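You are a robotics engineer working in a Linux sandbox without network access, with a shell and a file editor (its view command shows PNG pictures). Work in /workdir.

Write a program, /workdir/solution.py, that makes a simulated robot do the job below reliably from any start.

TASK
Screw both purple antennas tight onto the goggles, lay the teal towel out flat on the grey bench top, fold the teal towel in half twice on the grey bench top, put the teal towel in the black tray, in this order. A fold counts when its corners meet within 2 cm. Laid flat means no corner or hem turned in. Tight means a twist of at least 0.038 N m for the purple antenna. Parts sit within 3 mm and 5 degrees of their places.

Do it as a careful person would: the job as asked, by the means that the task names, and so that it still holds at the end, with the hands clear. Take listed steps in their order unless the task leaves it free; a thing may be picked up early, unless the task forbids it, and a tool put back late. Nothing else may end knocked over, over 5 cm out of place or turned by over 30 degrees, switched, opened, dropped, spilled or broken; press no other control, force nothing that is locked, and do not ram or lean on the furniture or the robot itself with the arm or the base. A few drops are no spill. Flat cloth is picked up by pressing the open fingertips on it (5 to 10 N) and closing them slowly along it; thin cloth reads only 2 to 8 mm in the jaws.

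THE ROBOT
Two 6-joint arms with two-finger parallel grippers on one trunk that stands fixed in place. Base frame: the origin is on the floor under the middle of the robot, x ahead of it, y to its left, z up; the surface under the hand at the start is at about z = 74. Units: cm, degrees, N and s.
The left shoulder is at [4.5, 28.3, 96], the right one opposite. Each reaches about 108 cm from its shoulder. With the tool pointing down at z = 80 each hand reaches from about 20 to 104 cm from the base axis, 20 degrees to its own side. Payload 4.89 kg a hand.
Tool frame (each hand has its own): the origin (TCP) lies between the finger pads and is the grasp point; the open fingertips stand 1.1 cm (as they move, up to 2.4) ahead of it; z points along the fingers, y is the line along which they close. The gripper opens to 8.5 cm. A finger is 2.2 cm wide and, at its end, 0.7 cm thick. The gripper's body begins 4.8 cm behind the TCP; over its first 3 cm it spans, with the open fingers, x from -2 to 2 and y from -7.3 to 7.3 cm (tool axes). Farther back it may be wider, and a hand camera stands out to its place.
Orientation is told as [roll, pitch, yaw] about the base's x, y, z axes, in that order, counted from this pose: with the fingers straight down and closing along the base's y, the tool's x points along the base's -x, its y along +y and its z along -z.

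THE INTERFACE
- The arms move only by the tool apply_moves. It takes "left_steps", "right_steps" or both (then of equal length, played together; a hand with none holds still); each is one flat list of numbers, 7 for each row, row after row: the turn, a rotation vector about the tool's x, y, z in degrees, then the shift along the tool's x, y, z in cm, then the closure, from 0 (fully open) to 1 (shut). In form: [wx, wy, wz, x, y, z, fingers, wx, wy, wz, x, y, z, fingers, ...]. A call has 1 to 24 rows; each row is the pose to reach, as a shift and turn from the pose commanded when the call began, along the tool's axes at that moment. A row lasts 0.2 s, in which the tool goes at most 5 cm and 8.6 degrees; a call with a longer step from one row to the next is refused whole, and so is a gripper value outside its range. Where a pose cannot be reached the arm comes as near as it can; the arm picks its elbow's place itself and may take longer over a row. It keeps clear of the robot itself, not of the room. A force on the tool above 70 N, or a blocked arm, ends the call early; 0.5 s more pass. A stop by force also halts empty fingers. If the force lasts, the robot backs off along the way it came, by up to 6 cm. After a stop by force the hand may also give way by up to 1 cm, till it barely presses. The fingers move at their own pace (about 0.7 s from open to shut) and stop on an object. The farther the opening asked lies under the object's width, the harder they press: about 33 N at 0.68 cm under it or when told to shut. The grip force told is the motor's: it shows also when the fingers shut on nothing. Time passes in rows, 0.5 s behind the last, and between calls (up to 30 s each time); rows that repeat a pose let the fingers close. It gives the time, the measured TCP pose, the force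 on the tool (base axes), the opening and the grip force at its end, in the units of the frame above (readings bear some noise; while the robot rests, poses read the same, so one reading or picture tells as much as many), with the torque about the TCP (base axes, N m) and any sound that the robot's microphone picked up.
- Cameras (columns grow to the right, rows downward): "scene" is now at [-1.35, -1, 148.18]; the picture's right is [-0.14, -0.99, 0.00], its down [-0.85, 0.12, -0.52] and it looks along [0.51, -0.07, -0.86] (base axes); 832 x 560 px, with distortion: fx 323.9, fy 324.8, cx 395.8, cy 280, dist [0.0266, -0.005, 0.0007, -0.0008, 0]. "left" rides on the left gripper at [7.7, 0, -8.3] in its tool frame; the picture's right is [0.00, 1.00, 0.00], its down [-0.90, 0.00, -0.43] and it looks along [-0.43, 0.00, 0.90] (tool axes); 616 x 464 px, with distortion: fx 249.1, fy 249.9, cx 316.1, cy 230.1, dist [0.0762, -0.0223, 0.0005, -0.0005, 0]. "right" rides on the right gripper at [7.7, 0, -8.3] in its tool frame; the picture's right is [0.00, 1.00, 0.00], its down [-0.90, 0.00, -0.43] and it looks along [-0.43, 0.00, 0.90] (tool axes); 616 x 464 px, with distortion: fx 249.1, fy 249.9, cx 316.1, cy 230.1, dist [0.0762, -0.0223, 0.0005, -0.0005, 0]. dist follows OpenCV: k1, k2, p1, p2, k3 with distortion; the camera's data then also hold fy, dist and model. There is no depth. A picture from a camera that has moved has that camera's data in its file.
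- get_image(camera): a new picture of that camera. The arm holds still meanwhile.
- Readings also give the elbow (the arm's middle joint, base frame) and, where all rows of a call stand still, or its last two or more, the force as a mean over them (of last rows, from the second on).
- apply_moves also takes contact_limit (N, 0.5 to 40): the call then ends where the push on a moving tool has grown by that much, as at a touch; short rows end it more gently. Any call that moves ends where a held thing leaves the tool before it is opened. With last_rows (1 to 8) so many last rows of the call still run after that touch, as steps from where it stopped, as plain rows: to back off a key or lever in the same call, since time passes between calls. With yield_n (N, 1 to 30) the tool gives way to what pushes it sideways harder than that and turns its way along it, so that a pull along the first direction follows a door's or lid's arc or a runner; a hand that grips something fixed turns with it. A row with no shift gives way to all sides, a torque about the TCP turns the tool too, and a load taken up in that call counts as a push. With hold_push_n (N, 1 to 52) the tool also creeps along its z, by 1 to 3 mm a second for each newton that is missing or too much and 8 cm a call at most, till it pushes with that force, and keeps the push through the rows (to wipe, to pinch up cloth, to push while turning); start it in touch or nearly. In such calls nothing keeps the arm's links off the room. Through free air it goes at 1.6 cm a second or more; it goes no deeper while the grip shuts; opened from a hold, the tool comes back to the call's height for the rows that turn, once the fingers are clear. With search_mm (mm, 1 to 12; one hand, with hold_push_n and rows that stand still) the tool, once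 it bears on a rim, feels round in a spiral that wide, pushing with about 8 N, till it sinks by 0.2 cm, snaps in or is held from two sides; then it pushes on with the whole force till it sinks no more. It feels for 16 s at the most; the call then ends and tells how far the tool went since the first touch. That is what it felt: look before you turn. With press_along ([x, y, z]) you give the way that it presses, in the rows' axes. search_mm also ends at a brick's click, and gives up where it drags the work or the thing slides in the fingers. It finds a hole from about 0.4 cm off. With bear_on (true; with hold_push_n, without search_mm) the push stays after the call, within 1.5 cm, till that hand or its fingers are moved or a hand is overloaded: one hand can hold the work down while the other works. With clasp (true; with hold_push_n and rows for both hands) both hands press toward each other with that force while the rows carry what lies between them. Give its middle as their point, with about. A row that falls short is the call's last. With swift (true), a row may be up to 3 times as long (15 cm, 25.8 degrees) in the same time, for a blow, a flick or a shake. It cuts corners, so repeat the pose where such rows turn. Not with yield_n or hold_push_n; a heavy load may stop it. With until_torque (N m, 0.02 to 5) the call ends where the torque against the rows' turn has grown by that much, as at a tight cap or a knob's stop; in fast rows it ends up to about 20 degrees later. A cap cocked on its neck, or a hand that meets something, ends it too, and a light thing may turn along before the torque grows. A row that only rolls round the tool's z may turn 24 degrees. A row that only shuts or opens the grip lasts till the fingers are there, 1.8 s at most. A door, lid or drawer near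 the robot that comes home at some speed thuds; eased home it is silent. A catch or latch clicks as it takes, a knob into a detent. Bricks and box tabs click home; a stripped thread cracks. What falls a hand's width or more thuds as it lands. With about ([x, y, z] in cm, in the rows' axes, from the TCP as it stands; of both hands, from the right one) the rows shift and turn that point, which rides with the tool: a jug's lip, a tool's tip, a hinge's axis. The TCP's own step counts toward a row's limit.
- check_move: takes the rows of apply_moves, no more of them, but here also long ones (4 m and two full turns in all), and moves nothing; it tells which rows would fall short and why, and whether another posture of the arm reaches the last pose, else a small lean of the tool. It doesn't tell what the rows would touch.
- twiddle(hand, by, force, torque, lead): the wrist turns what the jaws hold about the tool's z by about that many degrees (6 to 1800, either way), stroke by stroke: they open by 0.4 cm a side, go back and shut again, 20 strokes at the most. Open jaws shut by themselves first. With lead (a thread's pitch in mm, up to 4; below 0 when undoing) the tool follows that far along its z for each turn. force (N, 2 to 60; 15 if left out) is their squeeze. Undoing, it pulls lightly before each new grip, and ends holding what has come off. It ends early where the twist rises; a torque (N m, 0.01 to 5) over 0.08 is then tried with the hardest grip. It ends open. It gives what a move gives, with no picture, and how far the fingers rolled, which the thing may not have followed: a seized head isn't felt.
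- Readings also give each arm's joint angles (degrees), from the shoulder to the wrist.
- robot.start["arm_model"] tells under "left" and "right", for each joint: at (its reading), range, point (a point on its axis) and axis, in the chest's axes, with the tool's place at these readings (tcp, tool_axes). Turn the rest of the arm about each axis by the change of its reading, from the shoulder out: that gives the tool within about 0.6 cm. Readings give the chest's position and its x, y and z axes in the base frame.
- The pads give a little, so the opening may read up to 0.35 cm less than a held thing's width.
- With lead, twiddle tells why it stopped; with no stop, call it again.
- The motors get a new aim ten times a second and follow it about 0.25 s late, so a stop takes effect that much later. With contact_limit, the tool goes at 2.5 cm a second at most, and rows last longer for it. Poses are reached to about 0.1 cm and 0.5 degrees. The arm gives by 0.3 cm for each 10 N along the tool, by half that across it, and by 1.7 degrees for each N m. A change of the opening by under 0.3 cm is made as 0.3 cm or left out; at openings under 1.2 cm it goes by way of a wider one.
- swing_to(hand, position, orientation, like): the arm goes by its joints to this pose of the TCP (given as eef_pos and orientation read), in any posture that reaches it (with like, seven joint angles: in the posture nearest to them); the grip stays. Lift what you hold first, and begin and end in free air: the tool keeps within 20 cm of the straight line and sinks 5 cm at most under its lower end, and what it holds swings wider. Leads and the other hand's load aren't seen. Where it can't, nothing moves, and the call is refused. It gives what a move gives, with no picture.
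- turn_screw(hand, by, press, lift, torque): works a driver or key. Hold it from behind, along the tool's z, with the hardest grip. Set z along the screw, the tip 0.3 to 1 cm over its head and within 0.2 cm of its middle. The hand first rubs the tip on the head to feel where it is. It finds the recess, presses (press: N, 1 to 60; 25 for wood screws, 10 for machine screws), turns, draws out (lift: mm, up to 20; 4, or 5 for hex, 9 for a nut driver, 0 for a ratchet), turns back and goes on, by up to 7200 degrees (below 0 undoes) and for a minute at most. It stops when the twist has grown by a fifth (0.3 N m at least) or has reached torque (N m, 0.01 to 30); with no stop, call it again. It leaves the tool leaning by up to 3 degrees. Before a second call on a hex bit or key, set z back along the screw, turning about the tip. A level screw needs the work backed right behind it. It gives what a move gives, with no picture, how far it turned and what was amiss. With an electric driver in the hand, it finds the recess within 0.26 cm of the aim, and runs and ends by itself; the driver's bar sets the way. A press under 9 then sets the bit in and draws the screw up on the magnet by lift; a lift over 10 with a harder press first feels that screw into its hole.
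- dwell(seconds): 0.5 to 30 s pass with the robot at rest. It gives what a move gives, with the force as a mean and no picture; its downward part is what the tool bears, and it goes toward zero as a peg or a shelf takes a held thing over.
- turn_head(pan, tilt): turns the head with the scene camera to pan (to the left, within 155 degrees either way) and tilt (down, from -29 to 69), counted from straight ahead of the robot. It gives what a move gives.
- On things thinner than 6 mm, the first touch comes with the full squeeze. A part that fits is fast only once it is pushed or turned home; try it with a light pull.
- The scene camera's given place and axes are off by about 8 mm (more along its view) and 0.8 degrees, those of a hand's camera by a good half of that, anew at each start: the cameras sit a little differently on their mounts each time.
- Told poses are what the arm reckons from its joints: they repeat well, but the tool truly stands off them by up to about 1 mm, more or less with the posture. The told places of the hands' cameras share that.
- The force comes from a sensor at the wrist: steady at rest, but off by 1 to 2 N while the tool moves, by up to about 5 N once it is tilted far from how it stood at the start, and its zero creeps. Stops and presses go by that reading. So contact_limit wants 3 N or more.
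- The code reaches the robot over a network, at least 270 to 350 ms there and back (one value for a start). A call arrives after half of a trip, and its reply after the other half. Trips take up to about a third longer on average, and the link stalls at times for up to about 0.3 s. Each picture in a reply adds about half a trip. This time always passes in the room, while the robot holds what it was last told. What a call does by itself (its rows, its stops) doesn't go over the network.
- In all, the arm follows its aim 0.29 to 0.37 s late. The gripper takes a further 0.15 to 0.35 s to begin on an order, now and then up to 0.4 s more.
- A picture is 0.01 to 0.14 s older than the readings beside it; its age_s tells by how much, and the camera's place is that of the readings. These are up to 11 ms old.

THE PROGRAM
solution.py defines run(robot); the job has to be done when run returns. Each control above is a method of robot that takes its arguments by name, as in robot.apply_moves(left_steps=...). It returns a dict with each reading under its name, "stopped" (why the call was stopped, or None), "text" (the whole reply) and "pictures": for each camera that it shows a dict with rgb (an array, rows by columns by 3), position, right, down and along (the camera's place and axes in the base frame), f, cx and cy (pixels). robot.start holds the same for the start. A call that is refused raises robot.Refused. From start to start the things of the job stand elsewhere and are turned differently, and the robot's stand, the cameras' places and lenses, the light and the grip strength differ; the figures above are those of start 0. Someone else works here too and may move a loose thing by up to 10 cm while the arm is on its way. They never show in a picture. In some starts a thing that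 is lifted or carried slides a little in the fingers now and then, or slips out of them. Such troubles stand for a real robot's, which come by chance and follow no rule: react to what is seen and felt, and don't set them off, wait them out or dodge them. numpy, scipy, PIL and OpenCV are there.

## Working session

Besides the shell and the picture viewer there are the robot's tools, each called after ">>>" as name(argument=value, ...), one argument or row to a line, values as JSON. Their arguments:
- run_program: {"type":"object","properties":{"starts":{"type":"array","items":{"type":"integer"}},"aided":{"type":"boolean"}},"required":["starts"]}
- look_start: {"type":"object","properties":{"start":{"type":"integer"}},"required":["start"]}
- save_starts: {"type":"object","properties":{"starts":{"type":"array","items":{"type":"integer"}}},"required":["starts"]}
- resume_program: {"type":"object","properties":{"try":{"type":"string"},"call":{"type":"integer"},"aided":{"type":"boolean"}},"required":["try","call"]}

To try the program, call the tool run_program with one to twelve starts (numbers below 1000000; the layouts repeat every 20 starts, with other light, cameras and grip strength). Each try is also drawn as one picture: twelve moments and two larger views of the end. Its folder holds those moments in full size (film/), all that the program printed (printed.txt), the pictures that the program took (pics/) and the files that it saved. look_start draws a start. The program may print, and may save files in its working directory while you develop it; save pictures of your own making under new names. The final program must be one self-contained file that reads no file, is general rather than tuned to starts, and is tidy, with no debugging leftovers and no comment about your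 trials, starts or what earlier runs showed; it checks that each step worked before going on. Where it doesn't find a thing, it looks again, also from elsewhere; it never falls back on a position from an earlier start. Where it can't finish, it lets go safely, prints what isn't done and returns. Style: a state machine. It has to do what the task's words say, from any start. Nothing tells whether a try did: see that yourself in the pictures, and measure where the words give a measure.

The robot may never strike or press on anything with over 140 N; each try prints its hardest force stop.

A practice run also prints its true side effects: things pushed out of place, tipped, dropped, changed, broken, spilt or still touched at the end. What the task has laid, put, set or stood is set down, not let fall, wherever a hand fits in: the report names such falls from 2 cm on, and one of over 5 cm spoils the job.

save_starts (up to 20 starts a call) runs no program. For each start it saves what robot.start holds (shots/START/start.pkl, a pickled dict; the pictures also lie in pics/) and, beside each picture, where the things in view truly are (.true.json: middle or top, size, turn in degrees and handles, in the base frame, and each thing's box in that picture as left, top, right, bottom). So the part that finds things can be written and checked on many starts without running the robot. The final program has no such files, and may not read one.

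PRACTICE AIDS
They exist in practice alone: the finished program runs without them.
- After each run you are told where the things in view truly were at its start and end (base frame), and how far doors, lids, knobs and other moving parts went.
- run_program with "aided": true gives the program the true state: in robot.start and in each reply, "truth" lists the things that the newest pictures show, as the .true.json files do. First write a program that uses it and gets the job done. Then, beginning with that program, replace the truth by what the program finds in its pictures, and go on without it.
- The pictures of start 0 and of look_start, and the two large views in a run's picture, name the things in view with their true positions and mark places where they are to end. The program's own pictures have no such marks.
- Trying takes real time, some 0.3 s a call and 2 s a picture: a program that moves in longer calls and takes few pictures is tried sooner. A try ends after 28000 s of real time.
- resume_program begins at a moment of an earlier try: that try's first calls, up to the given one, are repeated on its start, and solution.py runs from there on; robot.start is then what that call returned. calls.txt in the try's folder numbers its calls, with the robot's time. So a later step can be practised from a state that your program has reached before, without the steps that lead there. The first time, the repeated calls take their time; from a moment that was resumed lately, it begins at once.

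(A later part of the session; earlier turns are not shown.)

```bash
cd /workdir; cat src/g_towel.py
```

```text
# ---------------------------------------------------------------- handling the towel

def fingertips_at(spot, axes, opening, order=None):
    """The pose whose lowest fingertip edge stands at a spot; order is the opening asked, if another."""
    edge = -PAD_HALF_WIDTH * np.sign(axes[2, 0]) * (abs(axes[2, 0]) > 0.1)
    return Pose(spot - axes @ (edge, 0.0, tip_length(opening)), axes, opening if order is None else order)


class TowelWork:
    """Pinches, hangs, lays, folds and stows the towel in the free lane of the bench."""

    FOLD_X = 52.0   # Nearer than this, a leaning hand's arm meets the trunk.

    def __init__(self, arms, site):
        self.arms, self.site = arms, site
        self.span, self.yaws = 0.0, {}

    def height(self, clearance):
        """The TCP's height at which shut fingertips stand this far over the bench."""
        return self.site.z + TIP_SHUT + clearance

    def shut_at(self, hand, place, clearance, yaw):
        return self.arms.upright(hand, at(place, self.height(clearance)), yaw, 0.0)

    def park(self, hand):
        return {hand: Pose(at(self.site.parking[hand], self.site.z + 30), attitude(), JAW_MAX)}

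    def look(self, place, height=38.0, hand=LEFT):
        """See the whole towel from above."""
        for _ in range(3):
            above = self.arms.upright(hand, at(place - (3.0, 0.0), self.site.z + height), 0.0, JAW_MAX)
            self.arms.move({hand: above, **self.park(RIGHT if hand == LEFT else LEFT)})
            towel = Towel(self.arms.view(hand), self.site.z + CLOTH)
            if towel.whole and norm(towel.middle - place) < 12.0:
                break
            place = towel.middle
        log("LOOK", towel.middle.round(1), tw(self.arms))  # dev
        return towel

    def holds(self, hand):
        return self.arms.aim[hand].opening < 0.1 < self.arms.width(hand)

    def confirm(self, hands):
        if not all(self.holds(hand) for hand in hands):
            raise Setback("the towel is not in the fingers")

    # Pinching.

    def press(self, places, axes, opening, thickness, push=6.5):
        """Set the open fingertips down at these places till they bear; returns the spots they then aim at."""
        arms = self.arms
        spots = {hand: at(place, self.site.z + thickness) for hand, place in places.items()}

        def descend(rise):
            rows = arms.paths({hand: fingertips_at(spots[hand] + rise * UP, axes[hand], opening) for hand in spots}, 3.0)
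            if arms.play({hand: poses + poses[-1:] * 2 for hand, poses in rows.items()}):
                raise Setback("the fingers met something on their way down")
            return {hand: arms.force(hand)[2] for hand in spots}

        arms.move({hand: fingertips_at(spots[hand] + 9.0 * UP, axes[hand], opening) for hand in spots})
        free = descend(4.0)
        for _ in range(8):
            lacking = {hand: push - force + free[hand] for hand, force in descend(0.0).items()}
            log("  press", ["%.2f %.1f" % (spots[h][2] - 74, push - lacking[h]) for h in spots])  # dev
            if all(-3.5 < lack < 1.8 for lack in lacking.values()):
                return spots
            for hand, lack in lacking.items():
                spots[hand] = spots[hand] - np.clip(0.05 * lack, -1.0, 0.4) * UP
        raise Setback("the fingers found no footing")

    def gather(self, spots, axes, opening):
        """Shut the pressed fingers slowly, drawing back as they lengthen, and lift what they have gathered."""
        arms = self.arms
        for _ in range(4):
            widths = [*np.arange(max(map(arms.width, spots)) - 0.45, 1.2, -0.45), *[0.0] * 5]
            rolls = [0.1 * (-1) ** k for k in range(len(widths) - 1)] + [0.0]
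            if not arms.play({hand: [fingertips_at(spot, axes[hand] @ turn(UP, roll), before, width)
                                     for before, width, roll in zip([opening] + widths, widths, rolls)]
                              for hand, spot in spots.items()}):
                break
        for _ in range(3):
            if not arms.play({hand: [arms.aim[hand].but(shift=rise * UP, opening=0.0) for rise in (1.0, 2.5)]
                              for hand in spots}):
                break
        arms.note(arms.reading, list(spots))

    def pinch(self, corners, yaws, layers, bite, leans=None):
        """Look at each corner from close by and pinch it up; a hand that misses tries again."""
        arms, corners, leans = self.arms, dict(corners), leans or {}
        opening = min(2 * bite + 3.8, JAW_MAX)
        for attempt in range(3):
            hands = [hand for hand in corners if not self.holds(hand)]
            if not hands:
                break
            if attempt:
                self.release(hands)
            arms.move({hand: arms.upright(hand, at(corners[hand].tip + corners[hand].inward, self.site.z + 13),
                                          yaws[hand], opening) for hand in hands})
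            places, axes = {}, {}
            for hand in hands:
                corner = Towel(arms.view(hand), self.site.z + layers * CLOTH).corner_near(corners[hand], 4.0)
                depth = bite + 0.3 * (corner.angle < 75) + 0.2 * (hand in leans) + 0.5 * attempt
                corners[hand], places[hand] = corner, corner.tip + depth * corner.inward
                axes[hand] = attitude(yaws[hand], leans.get(hand, 0.0), yaws[hand])
            self.gather(self.press(places, axes, opening, (layers - 1) * CLOTH), axes, opening)
            for h in hands: c = corners[h]; d = min(np.array(tw(arms)[0]) - arms.aim[h].position, key=norm); log("PQ", h, attempt, layers, bite, "ang %.0f w %.2f along %.1f lat %.1f z %.1f" % (c.angle, arms.width(h), d[:2] @ c.inward, np.cross(c.inward, d[:2]), d[2]), "t", arms.reading["t"])  # dev
        self.confirm(corners)
        return corners

    def release(self, hands):
        self.arms.jaws(dict.fromkeys(hands, 4.5), rows=3)
        self.arms.move({hand: self.arms.aim[hand].but(shift=12 * UP) for hand in hands})

    # Carrying with both hands.

    def link_hands(self):
        """From now on both hands keep their span and turn with the line between them."""
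        _, line, self.span = self.line()
        self.yaws = {hand: self.arms.yaw(hand) - line for hand in HANDS}

    def line(self):
        """The middle between the hands, the azimuth from the right to the left one, and their span."""
        left, right = (self.arms.aim[hand].position for hand in HANDS)
        return (left + right) / 2, azimuth(left - right), norm((left - right)[:2])

    def tauten(self, length, stride=0.5):
        """Part the hands until the hem between them is just straight."""
        arms, pulls = self.arms, []
        middle, line, span = self.line()
        for self.span in np.arange(min(span, length - 0.5) - 0.2, length + 0.3, stride):
            self.carry([(middle[:2], middle[2] - self.height(0.0), line)])
            pulls.append((arms.force(RIGHT) - arms.force(LEFT))[:2] @ heading(line) / 2)
            if pulls[-1] > min(pulls) + 1.0:
                self.span -= 0.4
                break
        log("TAUT", "%.1f -> %.1f" % (span, self.span), np.round(pulls, 1), [arms.width(h) for h in HANDS])  # dev

    def carry(self, stations, step=3.5):
        """Lead the linked hands through stations: their middle (x, y), their clearance, their line's azimuth."""
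        middle, line, _ = self.line()
        last, goals = np.append(middle, line), {hand: [] for hand in HANDS}
        for place, clearance, line in stations:
            station = np.array([*place, self.height(clearance), last[3] + wrap(line - last[3])])
            for q in np.linspace(last, station, 2 + int(abs(station[3] - last[3]) / 15))[1:]:
                for hand in HANDS:
                    position = q[:3] + at(SIDE[hand] * self.span / 2 * heading(q[3]), 0.0)
                    goals[hand].append(self.arms.upright(hand, position, q[3] + self.yaws[hand], 0.0))
            last = station
        self.arms.move(goals, step)
        self.confirm(HANDS)

    def take_edge(self, corners, later_middle):
        """Pinch two corners that will hang side by side, the right hand's on the right."""
        turning = wrap(90.0 - azimuth(corners[LEFT].tip - corners[RIGHT].tip))
        half = norm(corners[LEFT].tip - corners[RIGHT].tip) / 2
        yaws = {}
        for hand, corner in corners.items():
            later = later_middle + (0.0, SIDE[hand] * half)
            yaws[hand] = azimuth(corner.inward)
            if abs(self.arms.wrist_turn(hand, later, yaws[hand] + turning)) > 110:
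                yaws[hand] = self.arms.easier_yaw(hand, corner.tip, yaws[hand], later, turning)
        self.pinch(corners, yaws, 1, 0.6)
        self.link_hands()

    # Spreading.

    def free_corner(self, towel):
        """The most corner-like tip of a heap that the left hand can take without touching anything else."""
        def merit(corner):
            return min(self.site.clearance(corner.tip), 12.0) - abs(corner.angle - 85.0) / 15.0

        corners = [corner for corner in towel.corners()
                   if self.arms.reaches(LEFT, at(corner.tip, self.height(3.0))) and self.site.clearance(corner.tip) > 5.0]
        if not corners:
            raise Setback("no corner of the towel can be reached")
        return max(corners, key=merit)

    def draw_out(self, corner, layers, bite):
        """Hang the towel from a corner and lay it along the lane; returns its far end and how far off that is."""
        arms, site = self.arms, self.site
        start, lane = np.array([site.near + 2.0, site.right - 3.0]), 68.0
        way = heading(lane)
        turning = wrap(lane + 180.0 - azimuth(corner.inward))
        yaw = arms.easier_yaw(LEFT, corner.tip, azimuth(corner.inward), start + 30 * way, turning)
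        corner = self.pinch({LEFT: corner}, {LEFT: yaw}, layers, bite)[LEFT]
        arms.move({LEFT: [self.shut_at(LEFT, corner.tip + (0.0, 4.0), 24.0, yaw),
                          self.shut_at(LEFT, start + 6 * way, 50.0, yaw + turning),
                          self.shut_at(LEFT, start, 56.0, yaw + turning)]})
        self.confirm([LEFT])
        arms.move({LEFT: [self.shut_at(LEFT, start + run * way, clearance, yaw + turning)
                          for run, clearance in ((16.0, 49.0), (32.0, 37.0), (62.0, 7.0), (68.0, 2.0))]}, step=4.0)
        self.confirm([LEFT])
        arms.move({RIGHT: arms.upright(RIGHT, at(start + 18 * way, site.z + 24.0), lane, JAW_MAX)})
        towel, held = Towel(arms.view(RIGHT), site.z + CLOTH), arms.aim[LEFT].position[:2]
        tail = max(towel.corners(), key=lambda c: norm(c.tip - held), default=None)
        if tail is None:
            raise Setback("the towel's far end is not in view")
        log("TAIL", tail.tip.round(1), "%.0f %.0f len %.1f" % (tail.angle, azimuth(tail.inward), norm(tail.tip - held)), tw(arms))  # dev
        return tail, norm(tail.tip - held)

    def lay_diagonal(self, tail):
        """With one corner in the left hand, take the opposite one and lay the towel out between them."""
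        arms, site = self.arms, self.site
        self.pinch({RIGHT: tail}, {RIGHT: azimuth(tail.inward)}, 1, 0.8)
        self.link_hands()
        end = np.array([site.near + 1.0, site.right])
        line = next((line for line in range(90, 55, -5)
                     if arms.reaches(RIGHT, at(end + (TOWEL_SHORT + 1) * heading(line - 56), self.height(2.0)))), 60)
        middle, back = end + 25 * heading(line), heading(line - 90)
        self.carry([(middle + 16 * back, 27.0, line), (middle + 32 * back, 25.0, line)], step=4.5)
        self.tauten(np.hypot(TOWEL_LONG, TOWEL_SHORT) - 1.5, 1.2)
        self.carry([(middle + run * back, clearance, line) for run, clearance in ((25, 19), (6, 4), (0, 0.7))])
        self.release(HANDS)

    def open_heap(self, towel):
        """Work from any tip of a heap to two opposite corners, and lay the towel out between those."""
        corner = self.free_corner(towel)
        for attempt in range(3):
            if attempt:
                self.release([LEFT])
                self.arms.move(self.park(RIGHT))
            corner, length = self.draw_out(corner, *((1, 0.8) if attempt else (2, 1.5)))
            if length > (45.0 if attempt else 48.0):
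                break
        self.lay_diagonal(corner)

    def lay_flat(self, first, second):
        """Hang the towel from the corners of a long hem and draw it onto the bench."""
        site = self.site
        outward = first.tip[1] < second.tip[1]
        corners = {RIGHT: first, LEFT: second} if outward else {LEFT: first, RIGHT: second}
        way = np.array([1.0 if outward else -1.0, 0.0])
        end = np.array([site.near, site.right]) + (TOWEL_SHORT if outward else 1.0, TOWEL_LONG / 2)
        start = end - (TOWEL_SHORT + 9) * way
        self.take_edge(corners, start)
        middle, line, _ = self.line()
        self.carry([(middle[:2], 12.0, line), (start + 8 * way, TOWEL_SHORT + 6, 90), (start, TOWEL_SHORT + 2, 90)], 4.5)
        self.tauten(TOWEL_LONG)
        self.carry([(start + 12 * way, TOWEL_SHORT - 4, 90), (end - 5 * way, 4.0, 90), (end, 0.5, 90)], step=3.0)
        self.release(HANDS)

    # Folding.

    def fold(self, frame, length, layers):
        """Pinch up the line that halves the sides of this length, let both halves hang and draw them onto the bench."""
        arms, site = self.arms, self.site
        k = right_end(frame, length)
        near, far = (frame[k] + frame[k - 1]) / 2, (frame[(k + 1) % 4] + frame[(k + 2) % 4]) / 2
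        across = azimuth(far - near)
        near, far = near + 1.8 * heading(across), far - 1.8 * heading(across)
        reachable = [lean for lean in range(0, 5 if layers == 1 else 45, 5)
                     if arms.reaches(RIGHT, at(far, site.z + 13.0), attitude(0.0, lean, across))]
        if reachable or layers > 1:
            places = {LEFT: near, RIGHT: far}
            axes = {LEFT: attitude(across), RIGHT: attitude(across + 180.0, min(reachable, default=45), across)}
        else:
            places, axes = {LEFT: far, RIGHT: near}, dict.fromkeys(HANDS, attitude(across))
        self.rep = rep = Rep2(arms, layers); rep("START", (near + far) / 2); log("  swap", not reachable, reachable[:1], (far - near).round(1))  # dev
        self.gather(self.press(places, axes, JAW_MAX, (2 * layers - 1) * CLOTH), axes, JAW_MAX)
        log("  widths", [arms.width(h) for h in HANDS])  # dev
        self.confirm(HANDS)
        self.link_hands()
        middle, line, _ = self.line()
        hanging = length / 2 - 3.0
        end, ahead = np.array([self.FOLD_X, max(site.right + TOWEL_SHORT / 2, 12.0)]), np.array([1.0, 0.0])
        self.carry([(middle[:2], hanging + 4.0, line), (end + 12 * ahead, hanging + 5.0, 90)])
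        rep("HANG")  # dev
        lean = P["lean"][layers - 1]
        axes = {hand: attitude(arms.yaw(hand), lean, 0.0) for hand in HANDS}
        for stations in ([(26.0, hanging + 2.5)], P["path"][layers - 1]):
            arms.move({hand: [Pose(at(end + (run, SIDE[hand] * self.span / 2), site.z + rise) - TIP_SHUT * axes[hand][:, 2],
                                   axes[hand], 0.0) for run, rise in stations] for hand in HANDS}, step=2.5)
            self.confirm(HANDS)
        rep("LAID")  # dev
        arms.jaws(dict.fromkeys(HANDS, 3.0), rows=3)
        arms.move({hand: [arms.aim[hand].but(shift=-4.5 * axes[hand][:, 2]), self.shut_at(hand, arms.aim[hand].position, 14.0, arms.yaw(hand)).but(opening=3.0)]
                   for hand in HANDS}, step=2.5)
        rep("FOLD%d" % layers)  # dev
        return end + length / 4 * ahead

    # Stowing.

    def stow(self, frame):
        """Pinch a ridge through all layers beside the four corners, carry the towel by it and draw it into the tray."""
        arms, site = self.arms, self.site
        k = int(np.argmax(frame @ (1.0, -1.0)))
        short_side, long_side = sorted((frame[(k + 1) % 4] - frame[k], frame[k - 1] - frame[k]), key=norm)
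        grip = frame[k] + 2.0 * unit(long_side) + (1.8 + JAW_MAX / 2) * unit(short_side)
        turning, length = wrap(site.tray_heading + 180.0 - azimuth(long_side)), norm(long_side)
        end = site.tray + turn(UP, turning)[:2, :2] @ (grip - frame.mean(axis=0))
        trail = heading(site.tray_heading + 180.0)
        start = end + (length - 6.0) * trail
        yaw = arms.easier_yaw(RIGHT, grip, azimuth(long_side), end, turning)
        arms.move(self.park(LEFT))
        axes = {RIGHT: attitude(yaw)}
        self.gather(self.press({RIGHT: grip}, axes, JAW_MAX, 5 * CLOTH), axes, JAW_MAX)
        log("  width", arms.width(RIGHT)); self.rep("SGRIP")  # dev
        self.confirm([RIGHT])
        arms.move({RIGHT: [self.shut_at(RIGHT, grip + 0.3 * long_side, 0.6 * length, yaw),
                           self.shut_at(RIGHT, grip + 0.5 * long_side, length + 12, yaw),
                           self.shut_at(RIGHT, start, length + 12, yaw + turning),
                           self.shut_at(RIGHT, start, length + 1, yaw + turning)]}, step=3.5)
        self.confirm([RIGHT])
        arms.move({RIGHT: [self.shut_at(RIGHT, place, clearance, yaw + turning) for place, clearance
                           in ((start - 6 * trail, length - 7), *[(end + a * trail, b) for a, b in P["stow"]])]}, step=2.5)
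        self.rep("STOWED")  # dev
        widths = [*np.arange(1.3, JAW_MAX, 0.6), JAW_MAX, JAW_MAX]
        arms.play({RIGHT: [fingertips_at(at(end, site.z + P["sink"]), attitude(yaw + turning), before, width)
                           for before, width in zip([0.0, 0.0] + widths, widths)]})
        arms.move({RIGHT: arms.aim[RIGHT].but(shift=14 * UP)})
        self.rep("FREE")  # dev
```

```bash
cd /workdir; cat dev/util.py dev/e21.py dev/f3.py dev/build.sh dev/last.sh dev/lg.sh dev/pick.py dev/crop.py
```

```text
# ---- dev helpers
import pickle, os
def things(r, name):
    return [o for o in r.get("truth", []) if o["name"] == name]
def log(*a):
    with open("log.txt", "a") as f: print(*a, file=f)
def brief(A, h):
    r = A.reading
    return "t %.1f %s %s F %s w %.2f gf %.1f %s" % (r["t"], r[h + "_eef_pos"], r[h + "_orientation"], r[h + "_ft_force"], r[h + "_gripper_width"], r[h + "_grasp_force"], (r["stopped"] or "")[:150])
def tw(A):
    t = things(A.reading, "teal towel")
    return (t[0]["own_corners"], t[0]["lies_open"], t[0]["top_z"]) if t else None
def calib(A, h):
    A.note(A.robot.dwell(seconds=0.5)); p = A.measured(h)
    A.mount[h], q = fit_mount(A.view(h), p.position, p.axes, A.width(h)); log("mount", h, A.mount[h].round(2), q)
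class TrueSite:
    def __init__(self, s0):
        b = things(s0, "grey bench top")[0]["top"]; self.z = 74.0; pts = []
        for o in things(s0, "video goggles") + things(s0, "antenna holder"):
            u = heading(o["yaw"]); v = heading(o["yaw"] + 90)
            pts += [np.array(o["centre"][:2]) + o["size"][0] / 2 * np.cos(a) * u + o["size"][1] / 2 * np.sin(a) * v for a in np.linspace(0, 6.28, 40)]
        self.obstacles = np.array(pts); self.front = b[0] - 34.2; self.back = b[0] + 34.2; self.near = max(b[0] - 34.2 + 3.5, 37.0); self.right = self.obstacles[:, 1].max() + 10
        self.tray = np.array([b[0] - 16, b[1] - 67.8]); self.tray_heading = 0.0
        self.parking = {LEFT: (42, 50), RIGHT: (45, min(-28, self.right - 35))}
    def clearance(self, p):
        return np.linalg.norm(self.obstacles - p, axis=1).min()
def corners_now(A): return np.array(tw(A)[0])
class Rep:
    def __init__(s, A, origin, way, across):
        c = corners_now(A); s.A, s.o, s.w, s.a = A, origin, way, across
        u = (c[:, :2] - origin) @ way; i = np.argsort(-u); lo = sorted(i[:2], key=lambda k: c[k, 2]); hi = sorted(i[2:], key=lambda k: -c[k, 2])
        s.order = [lo[0], lo[1], hi[0], hi[1]]
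    def __call__(s, name):
        c = corners_now(s.A); log(name, " ".join("%s(%.1f %.1f %.1f)" % (n, (c[i, :2] - s.o) @ s.w, (c[i, :2] - s.o) @ s.a, c[i, 2] - 74) for n, i in zip("CDBA", s.order)), "max %.1f" % spatial.distance.pdist(c[:, :2]).max(), tw(s.A)[1:], "F %.1f" % norm(s.A.force(LEFT)))
class Rep2:
    def __init__(s, A, layers):
        c = corners_now(A); s.A = A; i = np.argsort(-c[:, 1]); key = (lambda k: c[k, 0]) if layers == 1 else (lambda k: c[k, 2])
        s.order = sorted(i[:2], key=key) + sorted(i[2:], key=key); s.names = ("Ln", "Lf", "Rn", "Rf") if layers == 1 else "CDAB"
        if layers == 2 and hasattr(A, "low"): s.order = sorted(i[:2], key=lambda k: k not in A.low) + sorted(i[2:], key=lambda k: k not in A.low)
    def __call__(s, name, origin=None):
        c = corners_now(s.A); o = c[:, :2].mean(axis=0) if origin is None else origin
        if name == "HANG" and s.names != "CDAB": s.A.low = list(np.argsort(c[:, 0])[:2])
        log(name, " ".join("%s(%.1f %.1f %.1f)" % (n, *(c[i, :2] - o), c[i, 2] - 74) for n, i in zip(s.names, s.order)), "m%.1f" % spatial.distance.pdist(c[:, :2]).max(), tw(s.A)[1:])
def recover(A, W):
    hs = [h for h in HANDS if W.holds(h)]
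    if hs: A.play(A.paths({h: A.upright(h, at(A.aim[h].position, 79), A.yaw(h), 0) for h in hs}, 3))
    A.jaws(dict.fromkeys(HANDS, 5)); A.play(A.paths({h: A.aim[h].but(at(A.aim[h].position, max(95, A.aim[h].position[2]))) for h in HANDS}, 4))
def run(robot):
    global P
    A = Arms(robot); s0 = robot.start
    gg = things(s0, "video goggles")[0]["centre"]; VAR = int(abs(gg[0] * 10 + gg[1] * 10)) % 12
    P = dict(lean=((30, 45)[VAR % 2], (45, 53)[VAR // 2 % 2]), path=(((18, 13), (6, 4), (0, 2.0)), (((14, 7.5), (4, 3.2), (0, 2.2)), ((22, 10), (6, 5.5), (0, 2.2)), ((20, 7), (14, 3.2), (0, 2.2)))[VAR // 4]),
             stow=(((0, 6), (0, 2.0)), ((-1, 6), (0, 2.5)))[VAR % 2], sink=(1.4, 2.2)[VAR // 2 % 2])
    site = TrueSite(s0); W = TowelWork(A, site); log("variant", VAR, P, site.near, site.right)
    calib(A, LEFT); calib(A, RIGHT)
    place = np.array(things(s0, "teal towel")[0]["centre"][:2]); stage = 0; lays = 0; fails = 0; by_hem = False
    for it in range(12):
        try:
            if A.reading["t"] > 280 and stage == 0: print("slow"); return
            t = W.look(place); f = t.frame(); place = np.array([site.near + 15, site.right + 22])
            log("STATE", stage, "t %.0f" % A.reading["t"], "sides", sides_of(f).round(1), "misfit %.1f creased %.1f area %.0f" % (t.misfit(f), t.creased(f), t.area), [round(h[0], 2) for h in t.long_hems()])
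            if stage == 1: place = W.fold(f, TOWEL_SHORT, 2); stage = 2; continue
            if stage == 2:
                W.stow(f); t = W.look(site.tray, 28, RIGHT); f = t.frame(); log("END", sides_of(f).round(1), (f - site.tray).round(1).tolist(), A.reading["t"]); print("done", VAR); return
            if t.lies_flat() or (lays >= 3 and t.area > 1200): place = W.fold(f, TOWEL_LONG, 1); stage = 1; continue
            if t.area > 1100: W.lay_flat(*t.soundest_hem()); lays += 1; by_hem = False; continue
            hems = [h for h in t.long_hems() if h[0] > 0.6]
            if hems and not by_hem:
                best = max(hems, key=lambda h: h[0] - 0.01 * (abs(h[1].angle - 90) + abs(h[2].angle - 90)))
                W.lay_flat(best[1], best[2]); lays += 1; by_hem = True; continue
            by_hem = False; W.open_heap(t)
        except Setback as e:
            log("SETBACK", e, brief(A, LEFT), brief(A, RIGHT)); A.view("scene"); fails += 1
            if fails > 1 or stage: print("setback", stage, str(e)[:40]); return
            recover(A, W)
def fold_middle(W, frame, lean=50, shift=0.0, opening=8.5, deep=(3.0, 1.8), x_end=52.0, pics=True, path=((18, 13.5), (12, 8.5), (4, 3.5), (0, 2.2))):
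    arms, site = W.arms, W.site
    k = right_end(frame, TOWEL_SHORT)
    near, far = (frame[k] + frame[k - 1]) / 2, (frame[(k + 1) % 4] + frame[(k + 2) % 4]) / 2
    across = unit(far - near); way = heading(azimuth(across) + 90)
    rep = W.rep = Rep(arms, frame[k - 1], way, across); rep("START")
    places = {LEFT: near + deep[0] * across + shift * way, RIGHT: far - deep[1] * across + shift * way}
    axes = {LEFT: attitude(azimuth(across)), RIGHT: attitude(azimuth(across) + 180)}
    W.gather(W.press(places, axes, opening, 3 * CLOTH), axes, opening); rep("GRIP"); log("  widths", [arms.width(h) for h in HANDS])
    W.confirm(HANDS); W.link_hands(); middle, line, span = W.line(); y = middle[1]
    W.carry([(middle[:2], 16, line), ((x_end + path[0][0], y), 17, 90)])
    rep.o, rep.w, rep.a = np.array([x_end + 12, y + span / 2 + deep[0]]), np.array([1.0, 0]), np.array([0, -1.0]); rep("HANG")
    if pics: arms.view("scene")
    yaws = {h: arms.yaw(h) for h in HANDS}
    def poses(run, z):
        out = {}
        for h in HANDS:
            ax = attitude(yaws[h], lean, 0); out[h] = Pose(np.array([x_end + run, y + SIDE[h] * span / 2, site.z + z]) - TIP_SHUT * ax[:, 2], ax, 0)
        return out
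    for s in path:
        arms.move(poses(*s), step=2.5); rep("  %s" % (s,))
    if pics: arms.view(LEFT); arms.view("scene")
    arms.jaws(dict.fromkeys(HANDS, 3.0), rows=3); rep("OPEN")
    arms.move({h: [arms.aim[h].but(shift=-6 * arms.aim[h].axes[:, 2]), arms.aim[h].but(shift=-6 * arms.aim[h].axes[:, 2] + 10 * UP)] for h in HANDS}, step=2.5); rep("FOLD2")
    return np.array([x_end + 5, y])
#!/bin/bash
# build.sh experiment.py... : library + dev helpers + experiment
cd /workdir; cat src/[a-y]_*.py dev/util.py $(for f in "$@"; do echo dev/$f; done) > solution.py; python3 -m py_compile solution.py; date
#!/bin/bash
cd /workdir; date; d=$(ls -d runs/* | tail -1); echo $d; grep -vE "^(LOOK|PINCH|mount|PQ|  shut)" $d/log.txt | cut -c1-${2:-200}; python3 dev/crop.py v/a.png ${3:-5} ${4:-310} $(ls $d/pics/*.png | tail -$1)
#!/bin/bash
# lg.sh run start [width]: compact log
sed -e "s/array(//g; s/np.float64(//g; s/the commanded pose.*//; s/, /,/g; s/'//g" /workdir/runs/$1_start$2/log.txt | grep -v "^mount" | cut -c1-${3:-200}
import sys,glob,json,os,re
# pick.py run starts marker offset : picture of the look that precedes a STATE line
for s in sys.argv[2].split(','):
    d=f'/workdir/runs/{sys.argv[1]}_start{s}'
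    fs=[f for f in sorted(glob.glob(d+'/pics/*_left.png'),key=lambda f:int(os.path.basename(f).split('_')[0])) if not os.path.basename(f).startswith('000')][1:]
    def z(f):
        j=json.load(open(f[:-4]+'.json')); j=j['camera'] if isinstance(j.get('camera'),dict) else j; return j['position'][2]
    fs=[f for f in fs if z(f)>115]
    st=[l for l in open(d+'/log.txt') if l.startswith('STATE')]
    idx=[i for i,l in enumerate(st) if l.startswith(sys.argv[3])]
    print(fs[idx[0]-len(st)] if idx else '/workdir/v/black.png')
import cv2,numpy as np,sys,os
# crop.py out cols size files... : crops round the teal blob
out,cols,sz=sys.argv[1],int(sys.argv[2]),int(sys.argv[3]); ims=[]
for f in sys.argv[4:]:
    im=cv2.imread(f); b,g,r=[im[...,k].astype(int) for k in range(3)]; m=(g-r>30)&(b-r>25)
    if m.sum()>100:
        ys,xs=np.nonzero(m); x0,x1,y0,y1=*np.percentile(xs,[.2,99.8]),*np.percentile(ys,[.2,99.8]); h=int(max(x1-x0,y1-y0)/2+12)
        im=cv2.getRectSubPix(im,(2*h,2*h),((x0+x1)/2,(y0+y1)/2))
    im=cv2.resize(im,(sz,sz),interpolation=cv2.INTER_CUBIC)
    cv2.putText(im,(f.split("_start")[-1].split("/")[0]+":" if "_start" in f else "")+os.path.basename(f)[:-4],(3,14),0,0.5,(0,255,255),1); ims.append(im)
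while len(ims)%cols: ims.append(ims[0]*0)
cv2.imwrite(out,np.vstack([np.hstack(ims[i:i+cols]) for i in range(0,len(ims),cols)]))
```

```bash
cd /workdir; for s in 0 1 2 4 6 7 8 9 12 14 17 19; do echo "== $s"; bash dev/lg.sh 032 $s 170 | grep -E "^(variant|START|HANG|LAID|FOLD|SGRIP|STOWED|FREE|  widths|  swap|SETBACK|STATE)" | tail -17; done | head -230
```

```text
== 0
START Ln(-15.6 21.3 0.3) Lf(13.5 22.0 0.8) Rn(-15.4 -21.2 1.1) Rf(13.7 -21.8 0.3) m52.1 (0.99,75.1)
  swap True [] [25.9  0.3]
  widths [0.76,0.79]
HANG Ln(1.0 -14.1 5.6) Lf(-2.2 14.9 5.8) Rn(1.9 -15.1 5.7) Rf(-0.8 14.3 5.7) m30.3 (0.08,99.7)
LAID Ln(-0.4 -14.7 0.3) Lf(-0.4 15.1 0.3) Rn(0.3 -15.1 1.4) Rf(0.4 14.6 0.9) m30.2 (0.47,77.7)
FOLD1 Ln(-0.4 -14.7 0.3) Lf(-0.4 15.1 0.3) Rn(0.3 -15.2 1.3) Rf(0.4 14.6 0.9) m30.3 (0.5,77.0)
STATE 1 t 178 sides [30.2 20.3 30.4 23.1] misfit 0.7 creased 11.6 area 656 []
START C(9.6 15.3 0.3) D(10.4 14.8 0.9) A(9.6 -14.5 0.3) B(10.3 -15.0 1.3) m30.3 (0.5,77.0)
  swap False [5] [18.1 -0.2]
  widths [0.96,0.84]
HANG C(1.9 1.7 1.8) D(2.4 -0.6 6.7) A(-1.8 -0.2 5.7) B(-2.6 -0.8 6.2) m5.1 (0.1,94.2)
LAID C(3.7 1.9 0.3) D(-0.8 -0.6 1.5) A(-0.5 -0.4 0.3) B(-2.5 -0.9 0.3) m6.8 (0.27,78.7)
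FOLD2 C(3.7 1.9 0.3) D(-0.8 -0.6 1.6) A(-0.5 -0.4 0.3) B(-2.5 -0.9 0.3) m6.8 (0.29,77.4)
STATE 2 t 218 sides [22.5 19.7 22.5 14.6] misfit 1.8 creased 1.2 area 378 []
SGRIP C(1.2 0.8 1.0) D(-1.3 -0.6 4.7) A(-0.7 -0.6 2.7) B(0.7 0.3 0.9) m2.8 (0.24,80.5)
STOWED C(2.3 0.7 0.5) D(2.8 -0.6 3.8) A(2.9 -0.1 1.5) B(-7.9 0.1 0.7) m10.8 (0.2,81.1)
FREE C(0.9 1.5 0.7) D(4.2 -0.7 0.7) A(2.9 -1.1 0.7) B(-8.2 0.4 0.7) m12.4 (0.23,80.8)
== 1
START Ln(-15.2 21.2 0.3) Lf(14.1 21.9 0.7) Rn(-15.2 -21.6 0.8) Rf(14.2 -22.0 0.5) m52.4 (1.0,74.8)
  swap False [0] [25.7  0.4]
  widths [0.76,0.8]
HANG Ln(1.0 14.8 5.7) Lf(0.6 -14.8 5.8) Rn(-0.3 14.8 5.8) Rf(-1.3 -14.8 5.9) m29.7 (0.08,99.7)
LAID Ln(0.5 14.7 1.1) Lf(0.5 -14.8 1.6) Rn(-0.5 15.0 0.3) Rf(-0.5 -14.8 0.3) m29.8 (0.47,77.5)
FOLD1 Ln(0.5 14.7 1.1) Lf(0.5 -14.8 1.6) Rn(-0.5 15.0 0.3) Rf(-0.5 -14.8 0.3) m29.8 (0.5,77.3)
STATE 1 t 229 sides [21.6 29.9 21.5 29.6] misfit 0.6 creased 18.9 area 640 []
START C(9.1 15.0 0.3) D(10.1 14.7 1.1) A(9.1 -14.8 0.3) B(10.1 -14.8 1.6) m29.8 (0.5,77.3)
  swap False [0] [17.9  0.2]
  widths [0.84,1.01]
HANG C(0.6 0.8 5.1) D(2.5 -0.6 6.2) A(-0.6 0.4 5.3) B(-2.4 -0.7 6.1) m4.9 (0.1,94.3)
LAID C(1.0 1.0 0.6) D(-0.1 -1.1 1.9) A(0.4 0.6 0.6) B(-1.1 -0.6 0.3) m2.6 (0.25,78.8)
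FOLD2 C(1.0 1.0 0.6) D(-0.0 -1.1 1.9) A(0.4 0.6 0.6) B(-1.2 -0.6 0.3) m2.7 (0.27,77.4)
STATE 2 t 269 sides [16.  22.6 15.8 22. ] misfit 0.8 creased 0.1 area 352 []
SGRIP C(0.5 0.6 1.0) D(0.4 -0.9 2.3) A(-0.0 0.2 0.9) B(-0.9 0.0 1.2) m1.5 (0.22,80.7)
STOWED C(-0.2 0.6 1.3) D(0.6 -0.4 1.7) A(-0.2 0.1 1.1) B(-0.3 -0.3 0.7) m1.3 (0.22,80.1)
FREE C(-0.9 1.1 0.9) D(1.9 0.4 0.7) A(-0.6 -0.2 0.7) B(-0.5 -1.5 0.7) m3.1 (0.25,78.3)
== 2
START Ln(-12.5 22.3 0.3) Lf(16.5 20.8 0.3) Rn(-15.1 -21.3 0.6) Rf(14.3 -21.7 0.3) m52.6 (0.98,74.7)
  swap True [] [25.8 -1.1]
  widths [0.6,0.6]
HANG Ln(0.6 -14.2 6.0) Lf(-2.8 14.3 5.7) Rn(2.1 -14.7 5.7) Rf(0.0 14.5 5.7) m29.4 (0.08,101.3)
LAID Ln(-0.6 -14.7 0.6) Lf(-0.3 14.8 0.3) Rn(0.4 -14.9 1.3) Rf(0.5 15.0 0.7) m29.9 (0.49,79.0)
FOLD1 Ln(-0.6 -14.7 0.6) Lf(-0.3 14.8 0.3) Rn(0.5 -14.9 1.2) Rf(0.5 15.0 0.7) m29.9 (0.51,77.7)
STATE 1 t 156 sides [30.  22.  30.1 22.3] misfit 0.6 creased 0.0 area 664 []
START C(10.3 15.1 0.7) D(9.5 14.9 0.3) A(9.2 -14.6 0.6) B(10.3 -14.8 1.2) m29.9 (0.51,77.7)
  swap False [0] [18.6  0.4]
  widths [0.96,0.8]
HANG C(1.8 -1.4 5.8) D(1.8 0.9 3.4) A(-1.2 1.7 3.7) B(-2.3 -1.2 6.3) m4.6 (0.09,94.2)
LAID C(-0.8 -1.2 0.3) D(1.8 1.1 0.9) A(1.5 1.2 0.3) B(-2.5 -1.1 0.3) m4.9 (0.28,78.6)
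FOLD2 C(-0.8 -1.2 0.3) D(1.9 1.1 0.9) A(1.4 1.2 0.3) B(-2.6 -1.1 0.3) m5.0 (0.3,78.2)
STATE 2 t 195 sides [23.  18.2 22.3 15.7] misfit 2.4 creased 0.0 area 376 []
SGRIP C(-0.3 -2.2 5.2) D(0.6 1.1 1.4) A(0.3 1.5 1.0) B(-0.5 -0.2 2.7) m3.7 (0.24,81.1)
STOWED C(1.9 -0.8 4.4) D(-0.5 0.8 1.2) A(-1.0 0.9 0.7) B(-0.3 -0.9 1.7) m3.3 (0.23,80.1)
FREE C(1.0 -1.7 0.7) D(-0.5 1.8 1.2) A(-0.7 2.0 0.7) B(0.1 -2.1 0.7) m4.2 (0.27,78.4)
== 4
START Ln(-15.9 21.3 0.3) Lf(13.3 21.7 0.3) Rn(-15.9 -21.3 1.1) Rf(13.0 -22.0 0.4) m52.1 (0.98,75.1)
  swap False [0] [25.7  0.2]
  widths [0.81,0.76]
HANG Ln(0.7 14.6 5.7) Lf(0.3 -14.4 5.8) Rn(-0.6 14.7 5.8) Rf(-0.5 -14.8 5.6) m29.5 (0.07,99.7)
LAID Ln(0.7 14.7 0.6) Lf(0.5 -14.8 0.7) Rn(-0.6 14.9 0.3) Rf(-0.5 -14.9 0.3) m29.8 (0.46,77.8)
FOLD1 Ln(0.7 14.7 0.6) Lf(0.5 -14.8 0.7) Rn(-0.6 14.9 0.3) Rf(-0.5 -14.9 0.3) m29.8 (0.49,76.7)
STATE 1 t 184 sides [30.1 21.1 30.1 21.3] misfit 0.7 creased 2.1 area 639 []
START C(8.5 15.1 0.3) D(9.8 14.9 0.6) A(8.6 -14.7 0.3) B(9.6 -14.6 0.7) m29.8 (0.49,76.7)
  swap False [0] [17.6  0.3]
  widths [1.15,0.85]
HANG C(1.0 0.5 4.3) D(2.2 -0.5 6.7) A(-1.5 -0.0 5.6) B(-1.9 0.1 6.1) m4.1 (0.12,94.0)
LAID C(1.9 0.5 0.3) D(-0.1 -0.6 1.5) A(0.1 -0.0 0.3) B(-1.8 0.2 0.3) m3.6 (0.26,78.7)
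FOLD2 C(1.8 0.5 0.3) D(-0.1 -0.7 1.5) A(0.0 -0.1 0.3) B(-1.7 0.1 0.3) m3.5 (0.27,78.6)
STATE 2 t 226 sides [20.6 17.2 21.8 16. ] misfit 1.8 creased 1.0 area 347 []
SGRIP C(0.6 0.0 2.1) D(0.0 -1.0 4.4) A(0.0 0.3 2.4) B(-0.6 0.6 3.8) m1.7 (0.22,81.3)
STOWED C(-0.1 0.7 0.8) D(1.0 -0.1 3.4) A(-0.4 -0.1 1.4) B(-0.5 -0.6 2.6) m1.7 (0.2,80.3)
FREE C(0.1 2.5 0.7) D(1.6 0.1 2.1) A(-1.1 -0.9 0.7) B(-0.6 -1.8 1.8) m4.4 (0.24,79.0)
== 6
START Ln(-15.2 21.5 0.3) Lf(14.0 21.9 0.3) Rn(-15.3 -21.2 0.3) Rf(13.9 -22.0 0.3) m52.3 (0.99,74.9)
  swap False [0] [25.8 -0.4]
  widths [0.63,0.81]
HANG Ln(1.5 15.1 5.6) Lf(-1.0 -14.4 5.8) Rn(1.0 14.2 5.6) Rf(-1.5 -14.8 5.6) m30.1 (0.08,101.3)
LAID Ln(0.2 15.1 0.8) Lf(0.2 -14.7 0.6) Rn(0.0 14.8 0.3) Rf(-0.5 -15.0 0.3) m30.1 (0.48,78.4)
FOLD1 Ln(0.2 15.1 0.8) Lf(0.2 -14.7 0.6) Rn(0.0 14.8 0.3) Rf(-0.5 -15.0 0.3) m30.1 (0.51,75.9)
STATE 1 t 257 sides [29.9 22.1 30.2 22.5] misfit 0.5 creased 1.8 area 670 []
START C(10.6 15.0 0.8) D(10.4 14.7 0.3) A(10.6 -14.8 0.6) B(9.9 -15.1 0.3) m30.1 (0.51,75.9)
  swap False [0] [18.7  0.1]
  widths [1.35,0.75]
HANG C(0.6 -1.0 5.8) D(2.2 1.2 3.9) A(-1.7 -1.2 6.6) B(-1.2 0.9 3.5) m4.6 (0.1,94.1)
LAID C(-0.8 -0.9 0.3) D(1.7 1.0 1.3) A(-2.5 -1.0 0.8) B(1.5 0.9 0.3) m4.7 (0.27,78.3)
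FOLD2 C(-0.8 -1.0 0.4) D(1.7 1.0 1.3) A(-2.5 -1.0 0.8) B(1.5 0.9 0.3) m4.7 (0.28,78.2)
STATE 2 t 296 sides [18.2 22.4 15.3 23. ] misfit 2.2 creased 0.6 area 369 []
SGRIP C(-0.5 -1.4 4.1) D(1.1 0.9 2.0) A(-1.0 -0.6 4.2) B(0.3 0.9 1.1) m2.8 (0.23,81.1)
STOWED C(1.1 -0.6 4.0) D(-0.8 1.0 1.8) A(0.2 -1.0 3.6) B(-0.6 0.5 1.4) m2.5 (0.2,80.5)
FREE C(1.3 -1.2 2.1) D(-0.7 2.1 1.2) A(-0.1 -2.6 2.7) B(-0.7 1.8 0.7) m4.7 (0.24,79.2)
== 7
START Ln(-15.8 20.9 1.0) Lf(13.5 21.9 0.3) Rn(-15.8 -21.6 0.7) Rf(13.4 -22.0 0.3) m52.4 (0.99,75.0)
  swap True [] [26.   0.2]
  widths [0.65,0.65]
HANG Ln(0.7 -15.0 5.7) Lf(-1.6 14.4 5.5) Rn(1.8 -14.5 5.6) Rf(-0.8 14.9 5.7) m29.9 (0.07,101.3)
LAID Ln(-0.3 -15.3 0.3) Lf(-0.3 14.6 0.3) Rn(0.4 -14.5 1.3) Rf(0.3 15.2 0.7) m30.5 (0.51,78.5)
FOLD1 Ln(-0.4 -15.3 0.3) Lf(-0.4 14.6 0.3) Rn(0.3 -14.5 1.3) Rf(0.3 15.2 0.7) m30.5 (0.54,75.7)
STATE 1 t 190 sides [30.2 22.2 30.8 22.6] misfit 0.5 creased 0.0 area 683 []
START C(10.3 14.7 0.7) D(9.6 14.1 0.3) A(10.3 -15.0 1.3) B(9.6 -15.8 0.3) m30.5 (0.54,75.7)
  swap False [0] [18.8 -0.1]
  widths [1.07,1.8]
HANG C(2.5 -0.5 5.8) D(1.8 0.2 5.3) A(-2.3 -0.4 5.8) B(-2.0 0.6 3.6) m4.8 (0.1,94.0)
LAID C(-0.7 -0.7 1.5) D(0.3 0.5 1.6) A(-1.4 -0.3 0.3) B(1.7 0.6 0.3) m3.2 (0.26,78.1)
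FOLD2 C(-0.7 -0.7 1.5) D(0.4 0.5 1.6) A(-1.4 -0.3 0.3) B(1.7 0.6 0.3) m3.2 (0.28,78.0)
STATE 2 t 228 sides [23.2 16.7 23.1 15. ] misfit 1.6 creased 0.1 area 362 []
SGRIP C(-0.2 -0.8 5.7) D(-0.1 0.5 3.4) A(-0.4 -0.1 2.8) B(0.6 0.5 1.0) m1.5 (0.21,81.5)
STOWED C(0.6 -0.5 5.2) D(-0.2 -0.2 2.7) A(-0.2 -0.6 2.0) B(-0.1 1.1 1.8) m1.7 (0.2,80.9)
FREE C(0.8 -0.9 2.9) D(-0.4 0.3 1.8) A(-0.2 -1.2 1.1) B(-0.1 1.9 0.7) m3.1 (0.24,79.2)
== 8
variant 7 {lean: (45,53),path: (((18,13),(6,4),(0,2.0)),((22,10),(6,5.5),(0,2.2))),stow: ((-1,6),(0,2.5)),sink: 2.2} 37.0 4.198977323974869
STATE 0 t 8 sides [24.9 18.3 21.3  9.3] misfit 2.2 creased 15.5 area 306 []
STATE 0 t 72 sides [53.6 25.   0.3 44.5] misfit 10.2 creased 0.3 area 734 [1.0]
STATE 0 t 114 sides [29.3 42.3 29.2 43.6] misfit 1.1 creased 0.0 area 1257 [1.0,1.0]
START Ln(-13.2 21.9 0.3) Lf(15.9 21.1 0.3) Rn(-14.2 -21.9 0.3) Rf(14.9 -21.8 0.3) m52.5 (0.98,74.8)
  swap True [] [25.7  0. ]
  widths [0.6,0.8]
HANG Ln(-0.0 -14.5 5.5) Lf(-1.2 14.8 5.8) Rn(2.0 -14.9 5.6) Rf(-0.7 14.5 5.5) m29.9 (0.07,100.9)
LAID Ln(-0.3 -14.7 0.3) Lf(-0.5 15.2 0.5) Rn(0.3 -15.2 0.8) Rf(0.4 14.6 0.6) m30.4 (0.48,78.3)
FOLD1 Ln(-0.4 -14.7 0.3) Lf(-0.5 15.2 0.5) Rn(0.3 -15.2 0.8) Rf(0.4 14.6 0.6) m30.4 (0.52,75.8)
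STATE 1 t 152 sides [29.7 22.1 30.4 22.4] misfit 0.5 creased 0.0 area 669 []
START C(9.7 15.3 0.5) D(10.6 14.7 0.6) A(9.8 -14.6 0.3) B(10.5 -15.1 0.8) m30.4 (0.52,75.8)
  swap False [0] [18.7  0.3]
  widths [1.15,1.73]
HANG C(1.8 0.8 3.4) D(1.3 -0.9 5.8) A(-1.0 0.3 5.5) B(-2.1 -0.2 5.6) m4.0 (0.09,94.2)
LAID C(2.2 0.7 0.6) D(-0.7 -1.0 0.9) A(-0.6 0.2 0.8) B(-1.0 0.0 0.3) m3.4 (0.28,78.2)
SETBACK a move was stopped: the arm fell short t 186.4 [47.53,28.26,79.56] [53.4,0.1,-90.3] F [1.8,1.8,-1.3] w 3.05 gf 0.1  t 186.4 [46.55,9.56,80.33] [-53.0,-0.4,89.7] F
== 9
variant 9 {lean: (45,45),path: (((18,13),(6,4),(0,2.0)),((20,7),(14,3.2),(0,2.2))),stow: ((-1,6),(0,2.5)),sink: 1.4} 37.0 5.0230019402929065
STATE 0 t 7 sides [16.7 17.2 14.3 25.4] misfit 2.9 creased 72.8 area 303 []
STATE 0 t 109 sides [50.8 25.1 22.5 24.9] misfit 3.7 creased 38.4 area 746 [1.0,0.35]
STATE 0 t 154 sides [29.9 40.2 28.9 36.4] misfit 1.9 creased 0.0 area 1124 [1.0]
STATE 0 t 195 sides [28.7 39.9 30.  41.2] misfit 1.6 creased 0.0 area 1198 [1.0,0.72]
STATE 0 t 264 sides [28.2 42.1 29.3 37.3] misfit 1.6 creased 0.5 area 1142 [1.0]
== 12
STATE 0 t 7 sides [16.4 15.5 18.2 26.7] misfit 4.4 creased 74.9 area 320 []
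STATE 0 t 72 sides [25.7 39.7 19.  52.3] misfit 12.9 creased 51.2 area 745 [1.0]
STATE 0 t 114 sides [29.9 41.3 28.6 43.6] misfit 1.5 creased 0.2 area 1241 [1.0,0.85]
STATE 0 t 150 sides [28.9 43.2 29.6 41.8] misfit 1.3 creased 0.2 area 1245 [1.0,1.0]
START Ln(-15.4 21.2 0.3) Lf(14.1 21.5 0.3) Rn(-16.2 -21.2 0.3) Rf(12.7 -22.3 0.5) m52.4 (0.98,74.8)
  swap True [] [25.6 -0.6]
  widths [0.47,0.82]
HANG Ln(-0.1 -15.3 7.8) Lf(-0.4 14.0 5.5) Rn(0.0 -14.2 5.6) Rf(0.5 15.5 5.6) m30.8 (0.09,101.3)
LAID Ln(-1.7 -15.7 0.3) Lf(0.3 14.1 0.3) Rn(0.8 -14.2 0.7) Rf(0.6 15.7 0.8) m31.5 (0.49,79.0)
FOLD1 Ln(-1.7 -15.7 0.3) Lf(0.3 14.1 0.3) Rn(0.9 -14.2 0.7) Rf(0.6 15.7 0.8) m31.5 (0.53,77.1)
STATE 1 t 186 sides [22.1 31.7 22.4 30.1] misfit 1.4 creased 0.3 area 681 []
START C(10.2 13.8 0.3) D(10.5 15.4 0.8) A(8.2 -16.0 0.3) B(10.8 -14.5 0.7) m31.5 (0.53,77.2)
  swap False [5] [18.6 -0.5]
  widths [1.13,0.82]
HANG C(1.7 -0.0 5.2) D(2.2 -0.8 5.5) A(-1.9 1.6 3.9) B(-2.0 -0.7 6.3) m4.8 (0.1,93.8)
LAID C(0.8 0.5 1.3) D(-0.9 -1.2 1.1) A(1.6 1.5 0.3) B(-1.7 -0.6 0.4) m3.9 (0.27,78.2)
SETBACK a move was stopped: the arm fell short t 219.8 [50.14,32.88,77.78] [52.7,-0.1,-90.0] F [1.1,-0.5,-0.6] w 3.00 gf 0.0  t 219.8 [48.37,14.52,79.08] [-53.0,0.4,90.3]
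== 14
variant 1 {lean: (45,45),path: (((18,13),(6,4),(0,2.0)),((14,7.5),(4,3.2),(0,2.2))),stow: ((-1,6),(0,2.5)),sink: 1.4} 44.2 -9.088335145481544
STATE 0 t 8 sides [21.2 15.3 16.  25.5] misfit 4.2 creased 91.8 area 321 []
STATE 0 t 118 sides [52.3 18.2 37.5 26.6] misfit 12.3 creased 34.2 area 737 [1.0]
STATE 0 t 175 sides [40.4 26.8 40.9 29.3] misfit 1.9 creased 7.6 area 1131 [0.78]
STATE 0 t 218 sides [43.5 28.8 40.5 28.8] misfit 1.5 creased 0.5 area 1207 [1.0,0.38]
STATE 0 t 258 sides [27.6 43.4 29.7 40.6] misfit 2.6 creased 12.1 area 1200 [0.7,0.38]
== 17
START Ln(-12.1 22.2 0.9) Lf(16.7 20.8 0.5) Rn(-14.9 -21.3 0.5) Rf(14.0 -21.7 0.3) m52.6 (0.98,75.1)
  swap False [0] [25.6 -1. ]
  widths [0.81,0.67]
HANG Ln(1.1 14.4 6.0) Lf(1.9 -14.8 5.6) Rn(-1.8 15.0 5.8) Rf(-1.2 -14.7 5.7) m30.0 (0.08,101.2)
LAID Ln(1.7 14.7 0.9) Lf(2.2 -15.0 0.3) Rn(-2.2 15.0 0.3) Rf(-1.8 -14.7 0.3) m30.3 (0.45,78.8)
FOLD1 Ln(1.7 14.7 0.9) Lf(2.2 -15.0 0.3) Rn(-2.2 15.0 0.3) Rf(-1.8 -14.7 0.3) m30.3 (0.5,75.8)
STATE 1 t 155 sides [29.8 22.1 30.3 21.1] misfit 0.5 creased 0.0 area 651 []
START C(6.1 15.0 0.3) D(10.0 14.7 0.9) A(6.5 -14.7 0.3) B(10.5 -15.0 0.3) m30.3 (0.5,75.8)
  swap False [0] [18.  -0.1]
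  widths [0.92,0.92]
HANG C(1.0 1.0 5.3) D(2.7 -1.2 6.6) A(-0.9 1.0 5.2) B(-2.7 -0.9 5.8) m5.4 (0.12,94.4)
LAID C(0.8 1.1 1.6) D(0.2 -0.5 2.8) A(0.2 -0.3 1.5) B(-1.2 -0.4 0.5) m2.5 (0.26,78.6)
FOLD2 C(0.8 1.0 1.4) D(0.2 -0.3 2.8) A(0.2 -0.3 1.4) B(-1.2 -0.4 0.5) m2.4 (0.27,77.5)
STATE 2 t 193 sides [22.2 16.2 22.7 16.1] misfit 0.8 creased 0.2 area 360 []
SGRIP C(0.3 0.9 2.7) D(0.1 -0.6 5.2) A(-0.0 -0.2 2.8) B(-0.4 -0.3 2.9) m1.5 (0.22,81.8)
STOWED C(-0.8 0.3 1.6) D(0.6 0.1 4.1) A(-0.2 -0.0 1.8) B(0.3 -0.3 2.1) m1.4 (0.21,80.8)
FREE C(-0.4 0.3 1.8) D(1.4 1.1 4.5) A(-0.2 -0.6 1.4) B(-0.9 -0.8 1.1) m3.0 (0.24,80.6)
== 19
variant 10 {lean: (30,53),path: (((18,13),(6,4),(0,2.0)),((20,7),(14,3.2),(0,2.2))),stow: ((0,6),(0,2.0)),sink: 2.2} 44.2 11.882746604620156
STATE 0 t 7 sides [17.2 16.5 16.4 25.9] misfit 5.2 creased 59.1 area 300 []
STATE 0 t 73 sides [25.4 38.2 19.1 51.2] misfit 11.9 creased 43.4 area 736 [1.0,0.35]
STATE 0 t 115 sides [29.6 41.2 28.9 43.5] misfit 1.4 creased 0.0 area 1238 [1.0,0.55]
SETBACK a move was stopped: stopped in row 1 (right hand): the held thing left the tool; 
STATE 0 t 177 sides [23.4  7.8 20.3 16.9] misfit 2.5 creased 39.0 area 241 []
```

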